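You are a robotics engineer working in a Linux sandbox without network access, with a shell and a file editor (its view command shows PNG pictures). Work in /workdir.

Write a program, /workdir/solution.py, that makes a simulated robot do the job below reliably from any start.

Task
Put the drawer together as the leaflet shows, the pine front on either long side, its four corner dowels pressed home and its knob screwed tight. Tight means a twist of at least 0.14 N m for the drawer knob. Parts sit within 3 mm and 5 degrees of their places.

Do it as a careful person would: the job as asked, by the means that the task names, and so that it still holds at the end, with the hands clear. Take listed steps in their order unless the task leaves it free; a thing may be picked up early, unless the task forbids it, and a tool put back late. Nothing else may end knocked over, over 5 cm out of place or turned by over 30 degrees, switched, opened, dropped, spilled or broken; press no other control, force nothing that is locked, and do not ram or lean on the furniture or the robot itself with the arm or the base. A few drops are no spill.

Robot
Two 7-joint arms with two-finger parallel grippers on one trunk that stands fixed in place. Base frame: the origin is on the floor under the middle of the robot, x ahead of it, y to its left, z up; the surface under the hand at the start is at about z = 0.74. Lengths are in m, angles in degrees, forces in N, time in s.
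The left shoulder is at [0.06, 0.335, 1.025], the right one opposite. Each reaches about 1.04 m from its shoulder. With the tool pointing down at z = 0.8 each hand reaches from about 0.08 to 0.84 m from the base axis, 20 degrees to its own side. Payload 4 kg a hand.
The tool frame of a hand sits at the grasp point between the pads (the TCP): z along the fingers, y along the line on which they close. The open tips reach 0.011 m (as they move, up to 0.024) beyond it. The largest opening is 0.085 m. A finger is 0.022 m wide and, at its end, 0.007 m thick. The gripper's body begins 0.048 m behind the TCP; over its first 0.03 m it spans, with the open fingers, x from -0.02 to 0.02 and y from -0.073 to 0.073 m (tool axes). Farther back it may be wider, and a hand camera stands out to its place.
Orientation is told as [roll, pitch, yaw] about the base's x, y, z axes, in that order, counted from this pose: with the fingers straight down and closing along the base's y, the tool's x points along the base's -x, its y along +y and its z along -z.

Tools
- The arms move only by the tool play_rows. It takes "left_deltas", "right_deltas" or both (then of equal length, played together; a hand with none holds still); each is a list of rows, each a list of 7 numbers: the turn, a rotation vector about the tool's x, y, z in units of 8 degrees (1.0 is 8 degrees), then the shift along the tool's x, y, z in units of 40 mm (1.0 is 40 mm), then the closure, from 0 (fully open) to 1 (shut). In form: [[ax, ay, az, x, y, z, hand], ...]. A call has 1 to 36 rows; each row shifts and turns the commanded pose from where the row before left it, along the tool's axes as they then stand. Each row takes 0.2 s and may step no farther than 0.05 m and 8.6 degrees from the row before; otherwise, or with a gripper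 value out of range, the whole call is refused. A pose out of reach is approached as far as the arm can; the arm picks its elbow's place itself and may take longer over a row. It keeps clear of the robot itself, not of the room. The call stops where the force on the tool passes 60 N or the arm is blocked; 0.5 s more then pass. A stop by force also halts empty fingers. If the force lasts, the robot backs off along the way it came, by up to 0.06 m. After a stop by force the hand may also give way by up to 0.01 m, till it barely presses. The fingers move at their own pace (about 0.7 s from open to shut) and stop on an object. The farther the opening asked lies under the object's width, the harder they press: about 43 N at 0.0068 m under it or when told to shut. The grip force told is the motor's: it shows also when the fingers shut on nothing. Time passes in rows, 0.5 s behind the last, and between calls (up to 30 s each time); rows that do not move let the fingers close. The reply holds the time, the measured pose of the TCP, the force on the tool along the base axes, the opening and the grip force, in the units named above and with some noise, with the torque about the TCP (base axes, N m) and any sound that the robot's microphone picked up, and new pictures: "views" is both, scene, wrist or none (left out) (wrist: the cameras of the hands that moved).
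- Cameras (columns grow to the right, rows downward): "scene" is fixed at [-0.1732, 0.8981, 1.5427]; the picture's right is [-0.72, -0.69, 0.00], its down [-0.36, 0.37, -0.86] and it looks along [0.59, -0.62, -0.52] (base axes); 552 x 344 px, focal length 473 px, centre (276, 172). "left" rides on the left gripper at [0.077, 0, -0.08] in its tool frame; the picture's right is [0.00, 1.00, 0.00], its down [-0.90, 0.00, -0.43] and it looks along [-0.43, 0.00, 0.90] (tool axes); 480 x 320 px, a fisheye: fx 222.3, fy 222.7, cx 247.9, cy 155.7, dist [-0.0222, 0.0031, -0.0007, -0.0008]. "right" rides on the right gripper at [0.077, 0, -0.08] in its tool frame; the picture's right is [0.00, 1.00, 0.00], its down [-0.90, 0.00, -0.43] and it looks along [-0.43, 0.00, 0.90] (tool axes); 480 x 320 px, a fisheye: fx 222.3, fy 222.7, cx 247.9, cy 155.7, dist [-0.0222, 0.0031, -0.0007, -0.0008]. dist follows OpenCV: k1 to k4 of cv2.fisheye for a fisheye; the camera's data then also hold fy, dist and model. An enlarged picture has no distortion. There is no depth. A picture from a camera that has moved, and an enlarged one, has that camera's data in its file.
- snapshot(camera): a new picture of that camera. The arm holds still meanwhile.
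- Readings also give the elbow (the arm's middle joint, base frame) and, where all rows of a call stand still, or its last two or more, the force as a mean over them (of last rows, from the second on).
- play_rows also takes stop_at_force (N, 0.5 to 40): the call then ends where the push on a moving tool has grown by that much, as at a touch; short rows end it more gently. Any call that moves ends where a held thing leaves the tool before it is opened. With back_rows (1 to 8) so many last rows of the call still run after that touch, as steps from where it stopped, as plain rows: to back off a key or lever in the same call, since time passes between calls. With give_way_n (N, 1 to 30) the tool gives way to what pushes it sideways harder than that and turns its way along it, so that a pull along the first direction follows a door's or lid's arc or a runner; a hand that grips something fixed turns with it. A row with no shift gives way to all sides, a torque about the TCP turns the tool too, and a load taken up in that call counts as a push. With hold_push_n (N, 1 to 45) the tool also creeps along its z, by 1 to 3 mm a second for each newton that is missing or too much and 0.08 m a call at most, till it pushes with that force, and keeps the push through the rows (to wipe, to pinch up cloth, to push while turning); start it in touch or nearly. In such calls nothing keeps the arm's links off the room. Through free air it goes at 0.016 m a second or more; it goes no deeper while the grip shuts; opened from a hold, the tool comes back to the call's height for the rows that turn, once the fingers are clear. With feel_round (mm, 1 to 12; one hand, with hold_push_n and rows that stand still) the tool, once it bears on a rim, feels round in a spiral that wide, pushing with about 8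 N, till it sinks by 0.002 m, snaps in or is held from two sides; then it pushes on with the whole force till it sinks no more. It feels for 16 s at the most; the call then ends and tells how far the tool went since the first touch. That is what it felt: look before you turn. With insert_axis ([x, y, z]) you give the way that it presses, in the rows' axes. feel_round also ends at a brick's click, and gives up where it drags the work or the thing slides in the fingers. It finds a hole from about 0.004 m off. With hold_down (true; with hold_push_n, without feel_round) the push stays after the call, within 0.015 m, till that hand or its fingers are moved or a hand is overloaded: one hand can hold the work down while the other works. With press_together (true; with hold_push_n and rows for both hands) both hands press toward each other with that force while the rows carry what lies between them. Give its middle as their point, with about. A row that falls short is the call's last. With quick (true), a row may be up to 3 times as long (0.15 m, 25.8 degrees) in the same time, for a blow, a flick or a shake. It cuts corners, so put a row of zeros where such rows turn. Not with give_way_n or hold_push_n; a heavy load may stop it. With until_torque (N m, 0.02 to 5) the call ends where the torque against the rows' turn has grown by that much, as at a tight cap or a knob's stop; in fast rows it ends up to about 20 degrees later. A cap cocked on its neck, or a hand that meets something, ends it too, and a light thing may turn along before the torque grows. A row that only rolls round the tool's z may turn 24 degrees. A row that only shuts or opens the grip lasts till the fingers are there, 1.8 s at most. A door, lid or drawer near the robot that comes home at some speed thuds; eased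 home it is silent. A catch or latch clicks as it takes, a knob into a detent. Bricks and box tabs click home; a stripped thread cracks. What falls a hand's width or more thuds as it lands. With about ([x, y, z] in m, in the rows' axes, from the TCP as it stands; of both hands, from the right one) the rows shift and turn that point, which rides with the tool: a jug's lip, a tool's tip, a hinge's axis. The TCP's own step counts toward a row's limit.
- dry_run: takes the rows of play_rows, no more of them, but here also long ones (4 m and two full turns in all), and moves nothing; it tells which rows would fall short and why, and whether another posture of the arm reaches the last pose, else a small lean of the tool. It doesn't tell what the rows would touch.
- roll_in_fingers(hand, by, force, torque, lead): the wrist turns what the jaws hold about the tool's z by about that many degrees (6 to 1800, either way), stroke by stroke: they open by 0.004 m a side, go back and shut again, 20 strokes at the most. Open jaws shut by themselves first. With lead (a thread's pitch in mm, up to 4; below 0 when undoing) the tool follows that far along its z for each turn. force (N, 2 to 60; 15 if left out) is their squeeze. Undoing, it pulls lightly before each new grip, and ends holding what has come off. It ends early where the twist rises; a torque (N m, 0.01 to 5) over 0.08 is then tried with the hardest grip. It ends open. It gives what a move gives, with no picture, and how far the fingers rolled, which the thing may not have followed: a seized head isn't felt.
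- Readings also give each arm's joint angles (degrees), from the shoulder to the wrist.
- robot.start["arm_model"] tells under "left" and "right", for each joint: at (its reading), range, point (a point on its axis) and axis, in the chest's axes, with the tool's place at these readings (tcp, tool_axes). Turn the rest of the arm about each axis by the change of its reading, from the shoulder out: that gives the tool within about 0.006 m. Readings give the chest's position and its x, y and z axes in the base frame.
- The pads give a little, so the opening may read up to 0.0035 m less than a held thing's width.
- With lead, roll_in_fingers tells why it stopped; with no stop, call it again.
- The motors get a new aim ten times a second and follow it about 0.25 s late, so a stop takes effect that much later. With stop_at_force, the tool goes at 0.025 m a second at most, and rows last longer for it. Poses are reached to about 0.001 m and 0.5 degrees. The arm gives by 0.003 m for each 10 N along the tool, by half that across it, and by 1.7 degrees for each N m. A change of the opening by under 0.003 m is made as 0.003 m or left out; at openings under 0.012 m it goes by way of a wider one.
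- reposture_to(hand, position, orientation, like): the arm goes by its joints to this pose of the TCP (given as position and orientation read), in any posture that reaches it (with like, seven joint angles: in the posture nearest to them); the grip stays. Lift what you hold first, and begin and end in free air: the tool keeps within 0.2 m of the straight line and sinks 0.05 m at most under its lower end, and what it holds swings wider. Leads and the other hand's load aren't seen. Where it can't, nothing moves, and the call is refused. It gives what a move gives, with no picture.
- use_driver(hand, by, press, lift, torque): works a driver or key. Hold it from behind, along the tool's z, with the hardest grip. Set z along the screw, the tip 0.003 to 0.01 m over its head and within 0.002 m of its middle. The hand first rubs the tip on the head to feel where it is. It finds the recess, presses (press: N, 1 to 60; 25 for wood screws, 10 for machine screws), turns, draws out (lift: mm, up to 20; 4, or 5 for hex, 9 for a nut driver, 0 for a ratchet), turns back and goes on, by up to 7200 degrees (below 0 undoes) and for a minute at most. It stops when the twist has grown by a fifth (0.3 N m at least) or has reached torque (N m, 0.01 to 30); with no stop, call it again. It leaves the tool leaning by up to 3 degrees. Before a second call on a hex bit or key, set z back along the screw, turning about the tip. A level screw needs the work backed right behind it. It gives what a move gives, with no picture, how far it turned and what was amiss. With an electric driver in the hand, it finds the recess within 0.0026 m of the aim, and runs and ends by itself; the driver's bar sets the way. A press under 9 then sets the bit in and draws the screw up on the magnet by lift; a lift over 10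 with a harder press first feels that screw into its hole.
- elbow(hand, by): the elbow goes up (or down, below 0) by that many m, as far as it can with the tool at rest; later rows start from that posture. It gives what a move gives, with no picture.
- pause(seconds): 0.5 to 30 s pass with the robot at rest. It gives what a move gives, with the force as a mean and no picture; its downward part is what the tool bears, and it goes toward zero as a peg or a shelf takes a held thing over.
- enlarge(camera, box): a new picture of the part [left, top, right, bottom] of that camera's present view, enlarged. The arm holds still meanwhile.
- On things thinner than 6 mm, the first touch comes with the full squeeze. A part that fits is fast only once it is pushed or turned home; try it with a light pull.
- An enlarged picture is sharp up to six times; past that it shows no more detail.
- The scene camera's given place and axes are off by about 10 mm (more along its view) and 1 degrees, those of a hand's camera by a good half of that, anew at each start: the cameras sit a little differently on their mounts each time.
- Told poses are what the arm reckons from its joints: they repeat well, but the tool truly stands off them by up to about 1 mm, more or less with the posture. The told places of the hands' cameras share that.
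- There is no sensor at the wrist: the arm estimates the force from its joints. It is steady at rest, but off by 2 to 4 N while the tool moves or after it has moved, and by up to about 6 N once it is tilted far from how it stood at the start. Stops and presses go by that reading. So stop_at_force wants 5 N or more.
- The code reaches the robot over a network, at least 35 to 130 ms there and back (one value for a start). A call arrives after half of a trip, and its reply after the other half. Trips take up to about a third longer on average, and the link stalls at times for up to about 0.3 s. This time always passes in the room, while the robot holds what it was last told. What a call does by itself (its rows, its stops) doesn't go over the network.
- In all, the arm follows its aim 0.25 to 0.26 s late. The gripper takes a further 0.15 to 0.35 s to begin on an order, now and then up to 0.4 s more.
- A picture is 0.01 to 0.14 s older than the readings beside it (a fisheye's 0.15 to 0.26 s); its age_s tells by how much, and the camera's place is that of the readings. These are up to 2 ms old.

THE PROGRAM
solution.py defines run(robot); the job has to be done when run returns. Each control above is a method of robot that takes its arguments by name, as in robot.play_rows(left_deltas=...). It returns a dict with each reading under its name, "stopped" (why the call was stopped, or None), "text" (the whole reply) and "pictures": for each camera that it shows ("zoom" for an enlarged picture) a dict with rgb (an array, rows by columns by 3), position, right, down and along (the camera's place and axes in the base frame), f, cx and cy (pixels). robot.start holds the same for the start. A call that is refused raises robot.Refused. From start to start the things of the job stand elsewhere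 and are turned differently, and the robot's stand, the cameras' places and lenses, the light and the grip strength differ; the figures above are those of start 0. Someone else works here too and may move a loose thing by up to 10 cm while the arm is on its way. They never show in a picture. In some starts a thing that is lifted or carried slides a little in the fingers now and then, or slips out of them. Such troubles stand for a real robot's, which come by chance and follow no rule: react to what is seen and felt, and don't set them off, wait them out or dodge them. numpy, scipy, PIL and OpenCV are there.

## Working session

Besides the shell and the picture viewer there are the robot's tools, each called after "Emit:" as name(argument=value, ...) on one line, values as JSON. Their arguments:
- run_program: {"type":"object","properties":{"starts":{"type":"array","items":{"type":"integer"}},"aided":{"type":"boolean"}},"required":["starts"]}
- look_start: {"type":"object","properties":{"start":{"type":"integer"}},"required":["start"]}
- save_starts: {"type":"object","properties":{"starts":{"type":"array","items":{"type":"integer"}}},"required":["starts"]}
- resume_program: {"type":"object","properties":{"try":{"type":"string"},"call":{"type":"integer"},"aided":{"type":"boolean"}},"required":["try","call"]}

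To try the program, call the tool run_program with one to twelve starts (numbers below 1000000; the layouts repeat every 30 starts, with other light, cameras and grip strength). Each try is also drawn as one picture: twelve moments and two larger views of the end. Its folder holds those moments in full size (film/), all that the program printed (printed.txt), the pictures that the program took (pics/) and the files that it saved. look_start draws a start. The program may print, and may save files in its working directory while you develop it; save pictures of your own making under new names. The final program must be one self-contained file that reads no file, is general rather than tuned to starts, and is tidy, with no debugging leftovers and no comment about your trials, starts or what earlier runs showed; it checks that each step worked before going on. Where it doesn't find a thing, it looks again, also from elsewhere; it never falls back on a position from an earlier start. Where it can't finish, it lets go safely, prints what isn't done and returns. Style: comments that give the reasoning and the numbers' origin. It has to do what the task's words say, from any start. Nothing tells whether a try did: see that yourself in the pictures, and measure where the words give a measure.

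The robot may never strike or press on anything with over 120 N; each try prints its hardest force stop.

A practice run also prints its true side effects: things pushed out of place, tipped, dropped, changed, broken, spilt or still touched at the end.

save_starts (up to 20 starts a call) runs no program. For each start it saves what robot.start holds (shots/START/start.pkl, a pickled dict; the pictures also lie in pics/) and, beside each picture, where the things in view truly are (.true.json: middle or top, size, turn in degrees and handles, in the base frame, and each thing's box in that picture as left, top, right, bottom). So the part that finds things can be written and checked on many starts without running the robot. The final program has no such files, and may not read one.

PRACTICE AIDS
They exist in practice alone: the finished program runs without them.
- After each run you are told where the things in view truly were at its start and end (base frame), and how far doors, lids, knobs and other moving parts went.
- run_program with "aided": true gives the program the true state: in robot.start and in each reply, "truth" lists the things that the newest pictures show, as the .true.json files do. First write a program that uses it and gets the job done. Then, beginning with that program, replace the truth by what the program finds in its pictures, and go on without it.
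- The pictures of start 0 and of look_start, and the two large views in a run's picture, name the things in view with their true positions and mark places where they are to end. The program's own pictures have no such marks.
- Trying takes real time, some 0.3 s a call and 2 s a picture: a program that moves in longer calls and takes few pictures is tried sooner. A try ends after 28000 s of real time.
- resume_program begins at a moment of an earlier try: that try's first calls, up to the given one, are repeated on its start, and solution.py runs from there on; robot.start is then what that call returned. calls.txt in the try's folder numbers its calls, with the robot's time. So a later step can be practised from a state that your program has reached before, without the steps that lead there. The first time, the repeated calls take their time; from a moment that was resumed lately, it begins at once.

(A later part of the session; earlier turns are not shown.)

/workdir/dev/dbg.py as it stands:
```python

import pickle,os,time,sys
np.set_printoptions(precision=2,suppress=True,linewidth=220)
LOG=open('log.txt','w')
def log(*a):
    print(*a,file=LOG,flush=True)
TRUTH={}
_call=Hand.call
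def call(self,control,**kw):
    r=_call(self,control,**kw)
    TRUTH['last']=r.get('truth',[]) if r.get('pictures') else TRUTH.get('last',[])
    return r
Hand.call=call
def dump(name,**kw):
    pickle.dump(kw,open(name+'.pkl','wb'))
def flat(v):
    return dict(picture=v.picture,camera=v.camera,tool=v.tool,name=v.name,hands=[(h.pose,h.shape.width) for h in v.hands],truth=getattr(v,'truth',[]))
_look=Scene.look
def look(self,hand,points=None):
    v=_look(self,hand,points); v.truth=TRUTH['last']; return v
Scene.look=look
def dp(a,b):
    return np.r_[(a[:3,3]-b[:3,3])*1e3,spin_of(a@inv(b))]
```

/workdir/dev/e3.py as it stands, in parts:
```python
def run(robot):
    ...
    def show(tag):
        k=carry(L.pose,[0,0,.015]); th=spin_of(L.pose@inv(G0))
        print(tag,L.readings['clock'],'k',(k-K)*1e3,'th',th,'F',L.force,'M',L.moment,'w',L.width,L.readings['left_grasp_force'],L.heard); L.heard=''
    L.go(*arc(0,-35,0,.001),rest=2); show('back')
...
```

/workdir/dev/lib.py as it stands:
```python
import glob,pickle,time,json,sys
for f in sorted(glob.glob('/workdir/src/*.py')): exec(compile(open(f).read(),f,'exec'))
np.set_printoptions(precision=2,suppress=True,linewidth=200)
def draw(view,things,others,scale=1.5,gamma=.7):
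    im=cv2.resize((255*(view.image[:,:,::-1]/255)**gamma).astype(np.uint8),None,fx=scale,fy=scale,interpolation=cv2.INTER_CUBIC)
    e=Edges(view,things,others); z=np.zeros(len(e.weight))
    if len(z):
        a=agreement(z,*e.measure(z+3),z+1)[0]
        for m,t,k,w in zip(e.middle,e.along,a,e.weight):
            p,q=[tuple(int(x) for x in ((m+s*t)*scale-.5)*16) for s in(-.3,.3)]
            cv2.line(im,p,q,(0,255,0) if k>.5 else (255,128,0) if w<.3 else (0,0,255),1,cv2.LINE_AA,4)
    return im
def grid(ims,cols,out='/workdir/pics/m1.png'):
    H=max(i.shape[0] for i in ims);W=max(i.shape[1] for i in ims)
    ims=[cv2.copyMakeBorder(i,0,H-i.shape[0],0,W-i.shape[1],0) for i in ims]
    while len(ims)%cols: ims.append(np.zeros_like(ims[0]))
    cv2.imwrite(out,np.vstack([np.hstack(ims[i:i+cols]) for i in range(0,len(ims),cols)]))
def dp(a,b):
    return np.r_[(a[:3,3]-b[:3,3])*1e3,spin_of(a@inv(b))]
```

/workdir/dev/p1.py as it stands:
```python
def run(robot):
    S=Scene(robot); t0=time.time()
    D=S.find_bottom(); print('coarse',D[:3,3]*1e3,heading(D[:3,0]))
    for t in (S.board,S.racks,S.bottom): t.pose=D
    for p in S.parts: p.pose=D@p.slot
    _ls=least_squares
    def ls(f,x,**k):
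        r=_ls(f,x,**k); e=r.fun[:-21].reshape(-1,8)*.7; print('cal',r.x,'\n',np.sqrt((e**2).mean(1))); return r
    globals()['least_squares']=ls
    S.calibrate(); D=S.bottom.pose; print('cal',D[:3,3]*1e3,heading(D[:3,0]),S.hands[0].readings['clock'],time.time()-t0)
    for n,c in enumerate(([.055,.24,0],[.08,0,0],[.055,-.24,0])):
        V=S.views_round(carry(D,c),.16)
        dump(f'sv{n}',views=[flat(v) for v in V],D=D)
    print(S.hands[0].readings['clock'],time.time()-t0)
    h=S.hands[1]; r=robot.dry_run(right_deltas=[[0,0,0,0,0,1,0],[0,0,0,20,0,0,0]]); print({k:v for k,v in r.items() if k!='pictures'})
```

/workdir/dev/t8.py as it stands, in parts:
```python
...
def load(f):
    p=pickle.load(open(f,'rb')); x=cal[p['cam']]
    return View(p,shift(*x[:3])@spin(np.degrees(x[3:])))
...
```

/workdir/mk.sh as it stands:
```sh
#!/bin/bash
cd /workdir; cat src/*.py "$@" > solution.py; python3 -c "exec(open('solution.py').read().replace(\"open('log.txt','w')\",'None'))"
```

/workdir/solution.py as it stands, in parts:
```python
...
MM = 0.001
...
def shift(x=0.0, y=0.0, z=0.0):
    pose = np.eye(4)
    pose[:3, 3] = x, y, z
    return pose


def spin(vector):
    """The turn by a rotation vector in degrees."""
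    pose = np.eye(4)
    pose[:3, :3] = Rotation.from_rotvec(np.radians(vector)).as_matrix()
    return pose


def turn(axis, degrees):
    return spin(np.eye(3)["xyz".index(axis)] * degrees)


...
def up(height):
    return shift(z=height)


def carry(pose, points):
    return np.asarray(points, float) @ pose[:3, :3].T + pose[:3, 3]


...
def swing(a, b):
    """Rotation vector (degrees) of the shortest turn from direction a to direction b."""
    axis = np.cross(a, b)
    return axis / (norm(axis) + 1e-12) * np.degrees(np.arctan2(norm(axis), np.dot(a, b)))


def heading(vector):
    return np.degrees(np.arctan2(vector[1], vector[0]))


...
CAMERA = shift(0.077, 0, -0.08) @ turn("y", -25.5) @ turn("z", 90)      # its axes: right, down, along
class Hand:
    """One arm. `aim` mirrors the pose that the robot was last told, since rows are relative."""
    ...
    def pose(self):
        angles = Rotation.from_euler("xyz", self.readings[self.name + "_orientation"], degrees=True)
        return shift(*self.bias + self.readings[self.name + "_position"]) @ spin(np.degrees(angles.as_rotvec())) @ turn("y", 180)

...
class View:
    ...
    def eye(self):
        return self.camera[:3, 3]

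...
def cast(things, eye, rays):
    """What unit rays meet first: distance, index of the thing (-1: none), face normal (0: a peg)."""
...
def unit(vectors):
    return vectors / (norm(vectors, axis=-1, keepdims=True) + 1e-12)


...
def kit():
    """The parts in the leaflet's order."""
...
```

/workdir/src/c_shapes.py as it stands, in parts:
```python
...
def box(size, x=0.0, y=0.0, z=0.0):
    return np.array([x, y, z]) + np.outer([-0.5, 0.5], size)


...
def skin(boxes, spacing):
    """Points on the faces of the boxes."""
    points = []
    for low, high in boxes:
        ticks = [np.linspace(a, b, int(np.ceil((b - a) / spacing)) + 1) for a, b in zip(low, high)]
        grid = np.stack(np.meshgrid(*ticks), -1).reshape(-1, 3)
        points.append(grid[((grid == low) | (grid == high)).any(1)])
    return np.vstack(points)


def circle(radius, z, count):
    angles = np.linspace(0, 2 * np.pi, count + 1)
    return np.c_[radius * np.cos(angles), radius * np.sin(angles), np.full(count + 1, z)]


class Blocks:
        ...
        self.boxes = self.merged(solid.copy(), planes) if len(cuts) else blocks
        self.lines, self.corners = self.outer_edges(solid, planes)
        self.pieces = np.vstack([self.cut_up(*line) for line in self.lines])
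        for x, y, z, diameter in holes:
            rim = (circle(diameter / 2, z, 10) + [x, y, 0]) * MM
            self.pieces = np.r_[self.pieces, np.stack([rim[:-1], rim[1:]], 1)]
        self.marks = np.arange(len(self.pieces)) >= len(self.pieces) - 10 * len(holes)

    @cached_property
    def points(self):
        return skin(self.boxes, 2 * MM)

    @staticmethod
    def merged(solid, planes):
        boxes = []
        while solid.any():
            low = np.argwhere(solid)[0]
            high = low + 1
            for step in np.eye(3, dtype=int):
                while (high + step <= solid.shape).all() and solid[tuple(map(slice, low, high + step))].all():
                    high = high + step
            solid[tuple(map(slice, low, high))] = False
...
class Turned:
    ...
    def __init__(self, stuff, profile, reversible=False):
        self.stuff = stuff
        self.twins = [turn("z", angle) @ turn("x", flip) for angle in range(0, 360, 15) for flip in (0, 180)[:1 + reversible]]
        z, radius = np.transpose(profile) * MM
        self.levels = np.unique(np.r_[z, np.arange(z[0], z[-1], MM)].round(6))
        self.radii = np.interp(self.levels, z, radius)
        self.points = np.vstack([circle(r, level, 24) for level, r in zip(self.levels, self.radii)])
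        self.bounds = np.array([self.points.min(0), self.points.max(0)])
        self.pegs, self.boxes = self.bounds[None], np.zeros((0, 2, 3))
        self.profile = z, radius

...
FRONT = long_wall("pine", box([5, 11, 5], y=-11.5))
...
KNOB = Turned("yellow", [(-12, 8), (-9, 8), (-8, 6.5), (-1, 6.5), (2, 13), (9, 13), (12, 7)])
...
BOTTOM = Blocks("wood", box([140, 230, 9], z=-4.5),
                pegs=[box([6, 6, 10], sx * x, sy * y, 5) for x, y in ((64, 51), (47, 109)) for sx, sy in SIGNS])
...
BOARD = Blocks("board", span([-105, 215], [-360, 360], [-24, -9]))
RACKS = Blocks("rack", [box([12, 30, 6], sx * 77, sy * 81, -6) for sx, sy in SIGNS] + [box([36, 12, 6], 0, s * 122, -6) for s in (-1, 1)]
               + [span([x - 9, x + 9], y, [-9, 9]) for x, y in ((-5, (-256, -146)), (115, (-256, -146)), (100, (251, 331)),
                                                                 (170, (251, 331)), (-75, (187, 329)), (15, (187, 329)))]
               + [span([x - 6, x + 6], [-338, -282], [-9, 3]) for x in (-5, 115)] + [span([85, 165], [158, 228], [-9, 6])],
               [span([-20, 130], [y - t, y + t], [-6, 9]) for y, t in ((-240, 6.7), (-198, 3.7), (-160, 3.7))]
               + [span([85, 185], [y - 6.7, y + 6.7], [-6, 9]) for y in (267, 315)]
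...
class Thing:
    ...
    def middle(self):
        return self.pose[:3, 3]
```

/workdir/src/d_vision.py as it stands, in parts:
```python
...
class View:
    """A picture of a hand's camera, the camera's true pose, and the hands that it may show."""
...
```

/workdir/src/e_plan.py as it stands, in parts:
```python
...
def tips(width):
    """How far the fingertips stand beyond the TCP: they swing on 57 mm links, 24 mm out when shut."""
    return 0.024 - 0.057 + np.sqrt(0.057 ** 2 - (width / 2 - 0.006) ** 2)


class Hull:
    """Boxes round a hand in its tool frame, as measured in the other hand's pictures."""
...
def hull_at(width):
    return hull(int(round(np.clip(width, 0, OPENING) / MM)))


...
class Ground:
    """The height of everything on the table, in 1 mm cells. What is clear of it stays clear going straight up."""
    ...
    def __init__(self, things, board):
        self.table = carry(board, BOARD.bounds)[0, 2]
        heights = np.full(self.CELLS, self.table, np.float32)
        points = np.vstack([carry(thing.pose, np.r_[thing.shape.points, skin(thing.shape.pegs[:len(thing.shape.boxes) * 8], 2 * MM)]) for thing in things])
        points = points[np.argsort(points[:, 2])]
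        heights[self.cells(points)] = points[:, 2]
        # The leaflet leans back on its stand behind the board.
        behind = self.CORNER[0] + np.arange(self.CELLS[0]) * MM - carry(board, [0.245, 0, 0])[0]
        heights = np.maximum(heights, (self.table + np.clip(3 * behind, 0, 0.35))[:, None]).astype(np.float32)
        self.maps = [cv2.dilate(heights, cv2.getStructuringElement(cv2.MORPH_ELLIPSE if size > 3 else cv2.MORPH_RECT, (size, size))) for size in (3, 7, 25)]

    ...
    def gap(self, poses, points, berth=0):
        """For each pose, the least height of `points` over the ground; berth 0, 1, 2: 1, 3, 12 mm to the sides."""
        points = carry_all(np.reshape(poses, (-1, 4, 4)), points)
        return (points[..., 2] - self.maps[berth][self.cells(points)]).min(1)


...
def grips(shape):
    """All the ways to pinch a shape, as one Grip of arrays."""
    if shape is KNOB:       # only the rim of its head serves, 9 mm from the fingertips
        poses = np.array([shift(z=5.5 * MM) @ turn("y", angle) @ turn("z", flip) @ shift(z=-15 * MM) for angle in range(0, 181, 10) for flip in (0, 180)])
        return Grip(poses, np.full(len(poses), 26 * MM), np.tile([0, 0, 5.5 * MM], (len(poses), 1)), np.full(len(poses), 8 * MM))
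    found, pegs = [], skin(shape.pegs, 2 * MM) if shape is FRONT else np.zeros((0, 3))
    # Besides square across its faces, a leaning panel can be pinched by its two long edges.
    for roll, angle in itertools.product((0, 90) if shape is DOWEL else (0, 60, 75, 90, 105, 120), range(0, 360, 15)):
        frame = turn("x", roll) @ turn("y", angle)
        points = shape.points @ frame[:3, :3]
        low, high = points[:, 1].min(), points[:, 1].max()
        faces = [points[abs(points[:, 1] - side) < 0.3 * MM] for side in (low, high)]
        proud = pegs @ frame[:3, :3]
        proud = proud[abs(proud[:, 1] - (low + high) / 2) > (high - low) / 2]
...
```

```bash
cd /workdir && python3 - <<'E'
s=open('src/c_shapes.py').read()
s=s.replace("""    points = []
    for low, high in boxes:""","""    points = [np.zeros((0, 3))]
    for low, high in boxes:""")
s=s.replace("""    @staticmethod
    def merged""","""    @cached_property
    def surface(self):
        return np.r_[self.points, skin(self.pegs, 2 * MM)]

    @staticmethod
    def merged""")
s=s.replace("        self.points = np.vstack([circle(r, level, 24)","        self.points = self.surface = np.vstack([circle(r, level, 36)")
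open('src/c_shapes.py','w').write(s)
s=open('src/e_plan.py').read()
s=s.replace("np.r_[thing.shape.points, skin(thing.shape.pegs[:len(thing.shape.boxes) * 8], 2 * MM)]","thing.shape.surface")
s=s.replace("    found, pegs = [], skin(shape.pegs, 2 * MM) if shape is FRONT else np.zeros((0, 3))","    found, pegs = [], shape.surface[len(shape.points):]")
open('src/e_plan.py','w').write(s)
E
cat > dev/mock.py <<'E'
# kinematic stand-in for crash tests:  python3 dev/mock.py [start]
import sys,os,pickle,json
os.makedirs('/tmp/mock',exist_ok=True); os.chdir('/tmp/mock')
exec(compile(open('/workdir/solution.py').read(),'/workdir/solution.py','exec'))
class Mock:
    class Refused(Exception): pass
    def __init__(s,n):
        s.start=pickle.load(open(f'/workdir/shots/{n}/start.pkl','rb')); s.r={k:v for k,v in s.start.items() if k!='pictures'}
        s.pose={h:Hand(None,s.r,h).pose for h in('left','right')}; s.w={h:.085 for h in s.pose}; s.held={}; s.n=0; s.heard=''
        T=[t for c in ('left','right','scene') for t in json.load(open(f'/workdir/shots/{n}/pics/000_{c}.true.json'))['things']]
        l=max([t['centre'] for t in T if 'long' in t['name']],key=lambda c:c[1]); s.D=D=shift(l[0]-.055,l[1]+.16,.764)
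        s.parts=kit()
        for p in s.parts:
            p.pose=D@p.slot
            for t in T:
                if p.name in('trough','knob','back') and p.name in t['name']: p.pose=shift(*t['centre'])@turn('z',t['yaw'])
        s.fixed=[Thing('b',BOARD,D),Thing('r',RACKS,D),Thing('bo',BOTTOM,D)]; s.drops=[int(a) for a in sys.argv[2:]]; s.carries=0
    def reply(s,stopped=None,pictures={}):
        for h,P in s.pose.items():
            s.r[h+'_position']=list(P[:3,3]); s.r[h+'_orientation']=list(Rotation.from_matrix((P@turn('y',180))[:3,:3]).as_euler('xyz',degrees=True)); s.r[h+'_width']=s.w[h]
            s.r[h+'_grasp_force']=43.*(h in s.held)
            if h in s.held: s.held[h][0].pose=P@s.held[h][1]
        s.n+=1; s.r['clock']+=.6
        return dict(s.r,stopped=stopped,text='heard: snap',pictures=pictures)
    def play_rows(s,left_deltas=None,right_deltas=None,**kw):
        for h,rows in(('left',left_deltas),('right',right_deltas)):
            assert rows is None or 1<=len(rows)<=36
            for r in rows or []:
                assert norm(r[:3])*8<=8.6 and norm(r[3:6])*.04<=.05,r
                s.pose[h]=s.pose[h]@shift(*np.array(r[3:6])*.04)@spin(np.array(r[:3])*8); s.r['clock']+=.2; w=.085*(1-r[6])
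                if h in s.held:
                    p,H=s.held[h]; p.pose=s.pose[h]@H
                    if w>s.w[h]+.001:
                        del s.held[h]
                        if not s.held: s.fall(p)
                    else:
                        s.carries+=1
                        if s.carries in s.drops and len(s.held)==1:
                            del s.held[h]; s.w[h]=0; p.pose=shift(*p.middle)@turn('z',heading(p.pose[:3,0]))@turn('x',80); s.fall(p); print('MOCK drop',p.name)
                            return s.reply('the held thing left the tool')
                        continue
                if w<s.w[h]:
                    for p in s.parts:
                        q=carry(inv(s.pose[h])@p.pose,p.shape.points); q=q[(abs(q[:,0])<.011)&(q[:,2]<tips(w))&(q[:,2]>-.014)&(abs(q[:,1])<s.w[h]/2)]
                        if len(q) and np.ptp(q[:,1])>w: w=np.ptp(q[:,1]); s.held[h]=(p,shift(y=-(q[:,1].max()+q[:,1].min())/2)@inv(s.pose[h])@p.pose)
                s.w[h]=w
        return s.reply()
    def fall(s,p):
        S=s.D@p.seat
        if norm((p.middle-S[:3,3])[:2])<.006 and p.middle[2]-S[2,3]<.03 and abs(p.pose[:3,2]@S[:3,2])>.99: p.pose=up(S[2,3]-p.middle[2])@p.pose; return
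        p.pose=up(-Ground(s.fixed+[q for q in s.parts if q is not p],s.D).gap(p.pose,p.shape.points)[0])@p.pose
    def reposture_to(s,**k): raise s.Refused()
    def dry_run(s,**k): return s.reply()
    def rays(s,h,u,v):
        L=s.start['pictures'][h]; x,y=(u-L['cx'])/L['f'],(v-L['cy'])/L['fy']; d=np.hypot(x,y)+1e-9; t=d
        for _ in range(4): t=d/np.polyval([*L['dist'][::-1],1],t*t)
        return np.stack([np.sin(t)*x/d,np.sin(t)*y/d,np.cos(t)],-1)
    def shoot(s,h,R,rays,lens,key):
        C=s.pose[h]@CAMERA@R; things=s.fixed+[p for p in s.parts]; stand=[]
        for t in things:
            if isinstance(t.shape,Turned):
                b=[box([2*r,.52*r,.001],z=z) for z,r in zip(t.shape.levels,t.shape.radii)][::1 if t.shape is KNOB else 99]
                sh=Hull(0); sh.boxes=np.array(b if t.shape is KNOB else [box([.0058,.0016,.043])]); sh.pegs=np.zeros((0,2,3)); sh.stuff=t.shape.stuff
                stand+=[Thing('',sh,t.pose@turn('z',a)) for a in range(0,180,30)]
            else: stand.append(t)
        stand+=[Thing('',hull_at(s.w[k]),s.pose[k]) for k in s.pose]
        d,who,f=cast(stand,C[:3,3],rays.reshape(-1,3)@C[:3,:3].T)
        col=dict(wood=(220,178,122),pine=(245,200,120),board=(100,78,68),rack=(125,130,115),walnut=(130,72,48),yellow=(230,190,65),hand=(45,45,45),table=(105,130,150))
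        im=np.array([col[t.shape.stuff] for t in stand]+[col['table']],float)[who]*np.where((who>=0)&f.any(1),.55+.45*abs(f[:,2])+.1*abs(f[:,0]),1)[:,None]
        im=cv2.GaussianBlur(im.reshape(*rays.shape),None,.8)+np.random.normal(size=rays.shape)*2
        return s.reply(pictures={key:dict(lens,rgb=im.clip(0,255).astype(np.uint8),position=C[:3,3],right=C[:3,0],down=C[:3,1],along=C[:3,2])})
    def snapshot(s,camera):
        v,u=np.mgrid[:320,:480]+.5; return s.shoot(camera,np.eye(4),s.rays(camera,u,v),s.start['pictures'][camera],camera)
    def enlarge(s,camera,box):
        l,t,r,b=box; assert 0<=l<r<=480 and 0<=t<b<=320,box
        R=spin(swing([0,0,1],s.rays(camera,np.array((l+r)/2),np.array((t+b)/2)))); f=240/np.tan((r-l)/2/222.); v,u=np.mgrid[:480,:480]+.5
        return s.shoot(camera,R,unit(np.stack([u-240,v-240,u*0+f],-1)),dict(f=f,cx=240.,cy=240.),'zoom')
m=Mock(int(sys.argv[1]) if sys.argv[1:] else 1)
try: run(m)
finally:
    print('calls',m.n,'clock',round(m.r['clock']),'off',{p.name:round(norm(p.middle-(m.D@p.seat)[:3,3])*1e3,1) for p in m.parts if norm(p.middle-(m.D@p.seat)[:3,3])>.001})
E
./mk.sh dev/dbg.py dev/p1.py && time python3 dev/mock.py 1 2>&1 | cut -c1-300 | tail -20
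```

```text
coarse [615.13  59.7  764.  ] 0.030252622758263494
cal [-0.01 -0.3  -0.34 -0.03  0.02 -0.05 -0.51  0.14 -0.78  0.02  0.14 -0.04  0.02  0.25  0.36  0.02  0.08  0.01  0.02 -0.07  0.09] 
 [0.21 0.25 0.39 0.67 0.74 0.31 0.12 0.24 0.6  0.19 0.12 0.09]
cal [615.15  59.95 764.36] 0.036460477309953596 67.0000000000003 44.27896499633789
113.00000000000061 75.00978684425354
{'stopped': None, 'text': 'heard: snap', 'clock': 113.6000000000006, 'left_position': [np.float64(0.6954768527074525), np.float64(0.23233722023782802), np.float64(0.9022225495978634)], 'left_orientation': [np.float64(0.004641682089631441), np.float64(45.0014719880996), np.float64(100.0054426195027)]
calls 53 clock 114 off {'right side': np.float64(399.5), 'left side': np.float64(246.4), 'back': np.float64(240.2), 'front': np.float64(332.4), 'dowel 1': np.float64(327.3), 'dowel 2': np.float64(296.0), 'dowel 3': np.float64(134.7), 'dowel 4': np.float64(194.0), 'long divider 1': np.float64(162.1),
real	1m15.641s
user	1m37.599s
sys	0m9.426s
```

Emit:
run_program(starts=[27,16,25], aided=true)

```text
start 27: the program ran to its end; ended at 129 s after 60 calls; force stops 0; side effects: none; picture: runs/027_start27/film.png
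truly, at the start (base frame, m): drawer side middle [0.75, 0.325, 0.782], turned -90.0 degrees; drawer side middle [0.75, 0.277, 0.782], turned 90.0 degrees; drawer back middle [0.512, -0.001, 0.779], turned 95.0 degrees; pine drawer front middle [0.67, -0.3, 0.779], turned 0.0 degrees; long divider middle [0.67, -0.15, 0.78], turned 0.0 degrees; long divider middle [0.67, -0.188, 0.78], turned 0.0 degrees; short divider middle [0.585, 0.325, 0.78], turned -90.0 degrees; short divider middle [0.585, 0.287, 0.78], turned -90.0 degrees; short divider middle [0.585, 0.249, 0.78], turned -90.0 degrees; short divider middle [0.585, 0.211, 0.78], turned -90.0 degrees; pencil trough middle [0.765, 0.01, 0.764], turned -90.0 degrees; drawer knob middle [0.545, 0.17, 0.767], turned -90.0 degrees; walnut dowel middle [0.715, 0.222, 0.78], turned -90.0 degrees; drawer bottom middle [0.615, 0.01, 0.764], turned -90.0 degrees; drawer board middle [0.67, 0.01, 0.756], turned -90.0 degrees
truly, at the end (base frame, m): drawer side middle [0.75, 0.325, 0.782], turned -90.0 degrees; drawer side middle [0.75, 0.277, 0.782], turned 90.0 degrees; drawer back middle [0.512, -0.001, 0.779], turned 95.0 degrees; pine drawer front middle [0.67, -0.3, 0.779], turned 0.0 degrees; long divider middle [0.67, -0.15, 0.78], turned 0.0 degrees; long divider middle [0.67, -0.188, 0.78], turned 0.0 degrees; short divider middle [0.585, 0.325, 0.78], turned -90.0 degrees; short divider middle [0.585, 0.287, 0.78], turned -90.0 degrees; short divider middle [0.585, 0.249, 0.78], turned -90.0 degrees; short divider middle [0.585, 0.211, 0.78], turned -90.0 degrees; pencil trough middle [0.765, 0.01, 0.764], turned -90.0 degrees; drawer knob middle [0.545, 0.17, 0.767], turned -90.0 degrees; walnut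 dowel middle [0.715, 0.184, 0.78], turned -90.0 degrees; drawer board middle [0.67, 0.01, 0.756], turned -90.0 degrees; drawer bottom middle [0.615, 0.01, 0.764], turned -90.0 degrees; drawer leaflet middle [0.972, 0.034, 0.873], turned -93.0 degrees
ose from here)', 'right hand would fall short': 'row 2 (row 2: joint 4 at its end (1 is at the shoulder); short by 0.666 m and 0.0 degrees; no clear posture reaches the last pose from here)', 'truth': [{'name': 'drawer side', 'centre': [0.75, 0.325, 0.782], 'size': [0.012, 0.14, 0.048], 'yaw': -90.0, 'tilt': 0, 'foot_top_z': [0.758, 0.806]}, {'name': 'drawer side', 'centre': [0.75, 0.277, 0.782], 'size': [0.012, 0.14, 0.048], 'yaw': 90.0, 'tilt': 0, 'foot_top_z': [0.758, 0.806]}, {'name': 'drawer back', 'centre': [0.512, -0.001, 0.779], 'size': [0.23, 0.012, 0.048], 'yaw': 95.0, 'tilt': 0, 'foot_top_z': [0.755, 0.803]}, {'name': 'pine drawer front', 'centre': [0.67, -0.3, 0.779], 'size': [0.23, 0.048, 0.023], 'yaw': 0.0, 'tilt': 0, 'foot_top_z': [0.767, 0.79]}, {'name': 'long divider', 'centre': [0.67, -0.15, 0.78], 'size': [0.213, 0.006, 0.044], 'yaw': 0.0, 'tilt': 0, 'foot_top_z': [0.758, 0.802]}, {'name': 'long divider', 'centre': [0.67, -0.188, 0.78], 'size': [0.213, 0.006, 0.044], 'yaw': 0.0, 'tilt': 0, 'foot_top_z': [0.758, 0.802]}, {'name': 'short divider', 'centre': [0.585, 0.325, 0.78], 'size': [0.006, 0.123, 0.044], 'yaw': -90.0, 'tilt': 0, 'foot_top_z': [0.758, 0.802]}, {'name': 'short divider', 'centre': [0.585, 0.287, 0.78], 'size': [0.006, 0.123, 0.044], 'yaw': -90.0, 'tilt': 0, 'foot_top_z': [0.758, 0.802]}, {'name': 'short divider', 'centre': [0.585, 0.249, 0.78], 'size': [0.006, 0.123, 0.044], 'yaw': -90.0, 'tilt': 0, 'foot_top_z': [0.758, 0.802]}, {'name': 'short divider', 'centre': [0.585, 0.211, 0.78], 'size':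 [0.006, 0.123, 0.044], 'yaw': -90.0, 'tilt': 0, 'foot_top_z': [0.758, 0.802]}, {'name': 'pencil trough', 'centre': [0.765, 0.01, 0.764], 'size': [0.203, 0.037, 0.018], 'yaw': -90.0, 'tilt': 0, 'foot_top_z': [0.755, 0.773]}, {'name': 'drawer knob', 'centre': [0.545, 0.17, 0.767], 'size': [0.026, 0.026, 0.024], 'yaw': -90.0, 'tilt': 0, 'foot_top_z': [0.755, 0.779]}, {'name': 'walnut dowel', 'centre': [0.715, 0.222, 0.78], 'size': [0.006, 0.006, 0.043], 'yaw': -90.0, 'tilt': 0, 'foot_top_z': [0.759, 0.802]}, {'name': 'walnut dowel', 'centre': [0.765, 0.222, 0.78], 'size': [0.006, 0.006, 0.043], 'yaw': -90.0, 'tilt': 0, 'foot_top_z': [0.759, 0.802]}, {'name': 'walnut dowel', 'centre': [0.715, 0.184, 0.78], 'size': [0.006, 0.006, 0.043], 'yaw': -90.0, 'tilt': 0, 'foot_top_z': [0.759, 0.802]}, {'name': 'walnut dowel', 'centre': [0.765, 0.184, 0.78], 'size': [0.006, 0.006, 0.043], 'yaw': -90.0, 'tilt': 0, 'foot_top_z': [0.759, 0.802]}]}

start 16: the program ran to its end; ended at 135 s after 55 calls; force stops 0; side effects: none; picture: runs/027_start16/film.png
truly, at the start (base frame, m): drawer side middle [0.75, 0.425, 0.782], turned -90.0 degrees; drawer side middle [0.75, 0.377, 0.782], turned 90.0 degrees; drawer back middle [0.67, -0.13, 0.782], turned 0.0 degrees; pine drawer front middle [0.67, -0.2, 0.779], turned 0.0 degrees; long divider middle [0.67, -0.05, 0.78], turned 0.0 degrees; long divider middle [0.67, -0.088, 0.78], turned 0.0 degrees; short divider middle [0.585, 0.425, 0.78], turned -90.0 degrees; short divider middle [0.585, 0.387, 0.78], turned -90.0 degrees; short divider middle [0.585, 0.349, 0.78], turned -90.0 degrees; short divider middle [0.585, 0.311, 0.78], turned -90.0 degrees; pencil trough middle [0.787, 0.069, 0.764],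 turned 96.0 degrees; drawer knob middle [0.582, 0.272, 0.767], turned -127.0 degrees; walnut dowel middle [0.715, 0.284, 0.78], turned -90.0 degrees; drawer bottom middle [0.615, 0.11, 0.764], turned -90.0 degrees; drawer board middle [0.67, 0.11, 0.756], turned -90.0 degrees
truly, at the end (base frame, m): drawer side middle [0.75, 0.425, 0.782], turned -90.0 degrees; drawer side middle [0.75, 0.377, 0.782], turned 90.0 degrees; drawer back middle [0.67, -0.13, 0.782], turned 0.0 degrees; pine drawer front middle [0.67, -0.2, 0.779], turned 0.0 degrees; long divider middle [0.67, -0.05, 0.78], turned 0.0 degrees; long divider middle [0.67, -0.088, 0.78], turned 0.0 degrees; short divider middle [0.585, 0.425, 0.78], turned -90.0 degrees; short divider middle [0.585, 0.387, 0.78], turned -90.0 degrees; short divider middle [0.585, 0.349, 0.78], turned -90.0 degrees; short divider middle [0.585, 0.311, 0.78], turned -90.0 degrees; pencil trough middle [0.787, 0.069, 0.764], turned 96.0 degrees; drawer knob middle [0.582, 0.272, 0.767], turned -127.0 degrees; walnut dowel middle [0.715, 0.322, 0.78], turned -90.0 degrees; walnut dowel middle [0.765, 0.322, 0.78], turned -90.0 degrees; walnut dowel middle [0.715, 0.284, 0.78], turned -90.0 degrees; walnut dowel middle [0.765, 0.284, 0.78], turned -90.0 degrees
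 pose from here)', 'right hand would fall short': 'row 2 (row 2: joint 4 at its end (1 is at the shoulder); short by 0.66 m and 0.0 degrees; no clear posture reaches the last pose from here)', 'truth': [{'name': 'drawer side', 'centre': [0.75, 0.425, 0.782], 'size': [0.012, 0.14, 0.048], 'yaw': -90.0, 'tilt': 0, 'foot_top_z': [0.758, 0.806]}, {'name': 'drawer side', 'centre': [0.75, 0.377, 0.782], 'size': [0.012, 0.14, 0.048], 'yaw': 90.0, 'tilt': 0, 'foot_top_z': [0.758, 0.806]}, {'name': 'drawer back', 'centre': [0.67, -0.13, 0.782], 'size': [0.23, 0.012, 0.048], 'yaw': 0.0, 'tilt': 0, 'foot_top_z': [0.758, 0.806]}, {'name': 'pine drawer front', 'centre': [0.67, -0.2, 0.779], 'size': [0.23, 0.048, 0.023], 'yaw': 0.0, 'tilt': 0, 'foot_top_z': [0.767, 0.79]}, {'name': 'long divider', 'centre': [0.67, -0.05, 0.78], 'size': [0.213, 0.006, 0.044], 'yaw': 0.0, 'tilt': 0, 'foot_top_z': [0.758, 0.802]}, {'name': 'long divider', 'centre': [0.67, -0.088, 0.78], 'size': [0.213, 0.006, 0.044], 'yaw': 0.0, 'tilt': 0, 'foot_top_z': [0.758, 0.802]}, {'name': 'short divider', 'centre': [0.585, 0.425, 0.78], 'size': [0.006, 0.123, 0.044], 'yaw': -90.0, 'tilt': 0, 'foot_top_z': [0.758, 0.802]}, {'name': 'short divider', 'centre': [0.585, 0.387, 0.78], 'size': [0.006, 0.123, 0.044], 'yaw': -90.0, 'tilt': 0, 'foot_top_z': [0.758, 0.802]}, {'name': 'short divider', 'centre': [0.585, 0.349, 0.78], 'size': [0.006, 0.123, 0.044], 'yaw': -90.0, 'tilt': 0, 'foot_top_z': [0.758, 0.802]}, {'name': 'short divider', 'centre': [0.585, 0.311, 0.78], 'size': [0.006, 0.123, 0.044], 'yaw': -90.0, 'tilt': 0, 'foot_top_z': [0.758, 0.802]}, {'name': 'pencil trough', 'centre': [0.787, 0.069, 0.764], 'size': [0.203, 0.037, 0.018], 'yaw': 96.0, 'tilt': 0, 'foot_top_z': [0.755, 0.773]}, {'name': 'drawer knob',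 'centre': [0.582, 0.272, 0.767], 'size': [0.026, 0.026, 0.024], 'yaw': -127.0, 'tilt': 0, 'foot_top_z': [0.755, 0.779]}, {'name': 'walnut dowel', 'centre': [0.715, 0.322, 0.78], 'size': [0.006, 0.006, 0.043], 'yaw': -90.0, 'tilt': 0, 'foot_top_z': [0.759, 0.802]}, {'name': 'walnut dowel', 'centre': [0.765, 0.322, 0.78], 'size': [0.006, 0.006, 0.043], 'yaw': -90.0, 'tilt': 0, 'foot_top_z': [0.759, 0.802]}, {'name': 'walnut dowel', 'centre': [0.715, 0.284, 0.78], 'size': [0.006, 0.006, 0.043], 'yaw': -90.0, 'tilt': 0, 'foot_top_z': [0.759, 0.802]}, {'name': 'walnut dowel', 'centre': [0.765, 0.284, 0.78], 'size': [0.006, 0.006, 0.043], 'yaw': -90.0, 'tilt': 0, 'foot_top_z': [0.759, 0.802]}]}

start 25: the program crashed; ended at 51 s after 20 calls; force stops 0; side effects: none; picture: runs/027_start25/film.png
truly, at the start (base frame, m): drawer side middle [0.7, 0.425, 0.782], turned -90.0 degrees; drawer side middle [0.7, 0.377, 0.782], turned 90.0 degrees; drawer back middle [0.62, -0.13, 0.782], turned 0.0 degrees; pine drawer front middle [0.62, -0.2, 0.779], turned 0.0 degrees; long divider middle [0.62, -0.05, 0.78], turned 0.0 degrees; long divider middle [0.62, -0.088, 0.78], turned 0.0 degrees; short divider middle [0.535, 0.425, 0.78], turned -90.0 degrees; short divider middle [0.535, 0.387, 0.78], turned -90.0 degrees; short divider middle [0.535, 0.349, 0.78], turned -90.0 degrees; short divider middle [0.535, 0.311, 0.78], turned -90.0 degrees; pencil trough middle [0.715, 0.11, 0.764], turned -90.0 degrees; drawer knob middle [0.523, 0.253, 0.767], turned 173.0 degrees; drawer bottom middle [0.565, 0.11, 0.764], turned -90.0 degrees; drawer board middle [0.62, 0.11, 0.756], turned -90.0 degrees
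truly, at the end (base frame, m): drawer side middle [0.7, 0.425, 0.782], turned -90.0 degrees; drawer side middle [0.7, 0.377, 0.782], turned 90.0 degrees; drawer back middle [0.62, -0.13, 0.782], turned 0.0 degrees; pine drawer front middle [0.62, -0.2, 0.779], turned 0.0 degrees; long divider middle [0.62, -0.05, 0.78], turned 0.0 degrees; long divider middle [0.62, -0.088, 0.78], turned 0.0 degrees; short divider middle [0.535, 0.425, 0.78], turned -90.0 degrees; short divider middle [0.535, 0.387, 0.78], turned -90.0 degrees; short divider middle [0.535, 0.349, 0.78], turned -90.0 degrees; short divider middle [0.535, 0.311, 0.78], turned -90.0 degrees; pencil trough middle [0.715, 0.11, 0.764], turned -90.0 degrees; drawer knob middle [0.523, 0.253, 0.767], turned 173.0 degrees; walnut dowel middle [0.665, 0.322, 0.78], turned -90.0 degrees; walnut dowel middle [0.665, 0.284, 0.78], turned -90.0 degrees; drawer bottom middle [0.565, 0.11, 0.764], turned -90.0 degrees; drawer board middle [0.62, 0.11, 0.756], turned -90.0 degrees
coarse [538.6  364.93 764.  ] -0.5677807641564128
Traceback (most recent call last):
  File "solution.py", line 1014, in run
    S.calibrate(); D=S.bottom.pose; print('cal',D[:3,3]*1e3,heading(D[:3,0]),S.hands[0].readings['clock'],time.time()-t0)
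    ~~~~~~~~~~~^^
  File "solution.py", line 946, in calibrate
    raise Mishap("the cameras could not be calibrated")
<run_path>.Mishap: the cameras could not be calibrated
```

```bash
cd /workdir && for s in 27 16; do head -7 runs/027_start$s/printed.txt | cut -c1-220; done; cat >> dev/lib.py <<'E'
def unflat(d):
    v=View.__new__(View); v.picture=d['picture']; v.camera=d['camera']; v.tool=d['tool']; v.name=d['name']; v.truth=d['truth']
    v.image=v.picture['rgb'].astype(np.float32); v.hands=[Thing('h',hull_at(w),p) for p,w in d['hands']]; return v
def loadv(f):
    d=pickle.load(open(f,'rb')); d['views']=[unflat(v) for v in d['views']]; return d
def world(D,truth=()):
    P=kit()
    for p in P:
        p.pose=D@p.slot
        for t in truth:
            if p.name in('trough','knob','back') and p.name in t['name']: p.pose=shift(*t['centre'])@turn('z',t['yaw'])
    return [Thing('board',BOARD,D),Thing('racks',RACKS,D),Thing('bottom',BOTTOM,D)]+P
E
cat > dev/t12.py <<'E'
exec(open('/workdir/dev/lib.py').read())
ims=[]
for s in (27,16):
    ds=[loadv(f'runs/027_start{s}/sv{n}.pkl') for n in range(3)]; V=sum([d['views'] for d in ds],[]); tr=sum([v.truth for v in V],[])
    print([t for t in tr if 'leaf' in t['name']][:1],[t for t in tr if 'board' in t['name']][:1],len(V))
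    T=world(ds[0]['D'],tr)
    if s==16: ims+=[draw(v,T,[],.8) for v in V]
grid(ims,4)
E
python3 dev/t12.py
```

```text
coarse [612.05  12.52 764.  ] 0.8149282517561589
cal [ 5.01  0.18 -7.42  0.62  0.63 -0.44 -1.97  1.05  5.04 -0.33  0.37  0.56  3.07 -2.58  0.6   0.    0.14 -0.75  0.12 -0.02 -0.07] 
 [0.29 0.29 0.35 0.93 0.68 0.22 0.19 0.35 0.23 0.53 0.82 0.29 0.2  0.28]
cal [615.15   9.99 764.6 ] 0.06212833582653905 68.5 52.94199275970459
128.3 98.67341017723083
{'stopped': None, 'text': 'right hand would fall short: row 2 (row 2: joint 4 at its end (1 is at the shoulder); short by 0.666 m and 0.0 degrees; no clear posture reaches the last pose from here)', 'right hand would fal
coarse [624.3  109.13 764.  ] -0.43729671034617096
cal [-7.75  3.35 -0.08 -0.5   0.12  0.11 -8.46 -1.67  3.79 -0.16 -0.01 -0.33 -8.56  0.18  0.16 -0.01  0.01  0.32  0.47 -0.45  0.06] 
 [0.39 0.29 0.71 0.3  0.19 0.23 0.32 0.3  0.19 0.12]
cal [615.74 109.37 764.16] -0.1149667650152565 54.7 41.92067265510559
135.2 101.91464257240295
{'stopped': None, 'text': 'right hand would fall short: row 2 (row 2: joint 4 at its end (1 is at the shoulder); short by 0.66 m and 0.0 degrees; no clear posture reaches the last pose from here)', 'right hand would fall
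[] [] 12
[] [] 12
```

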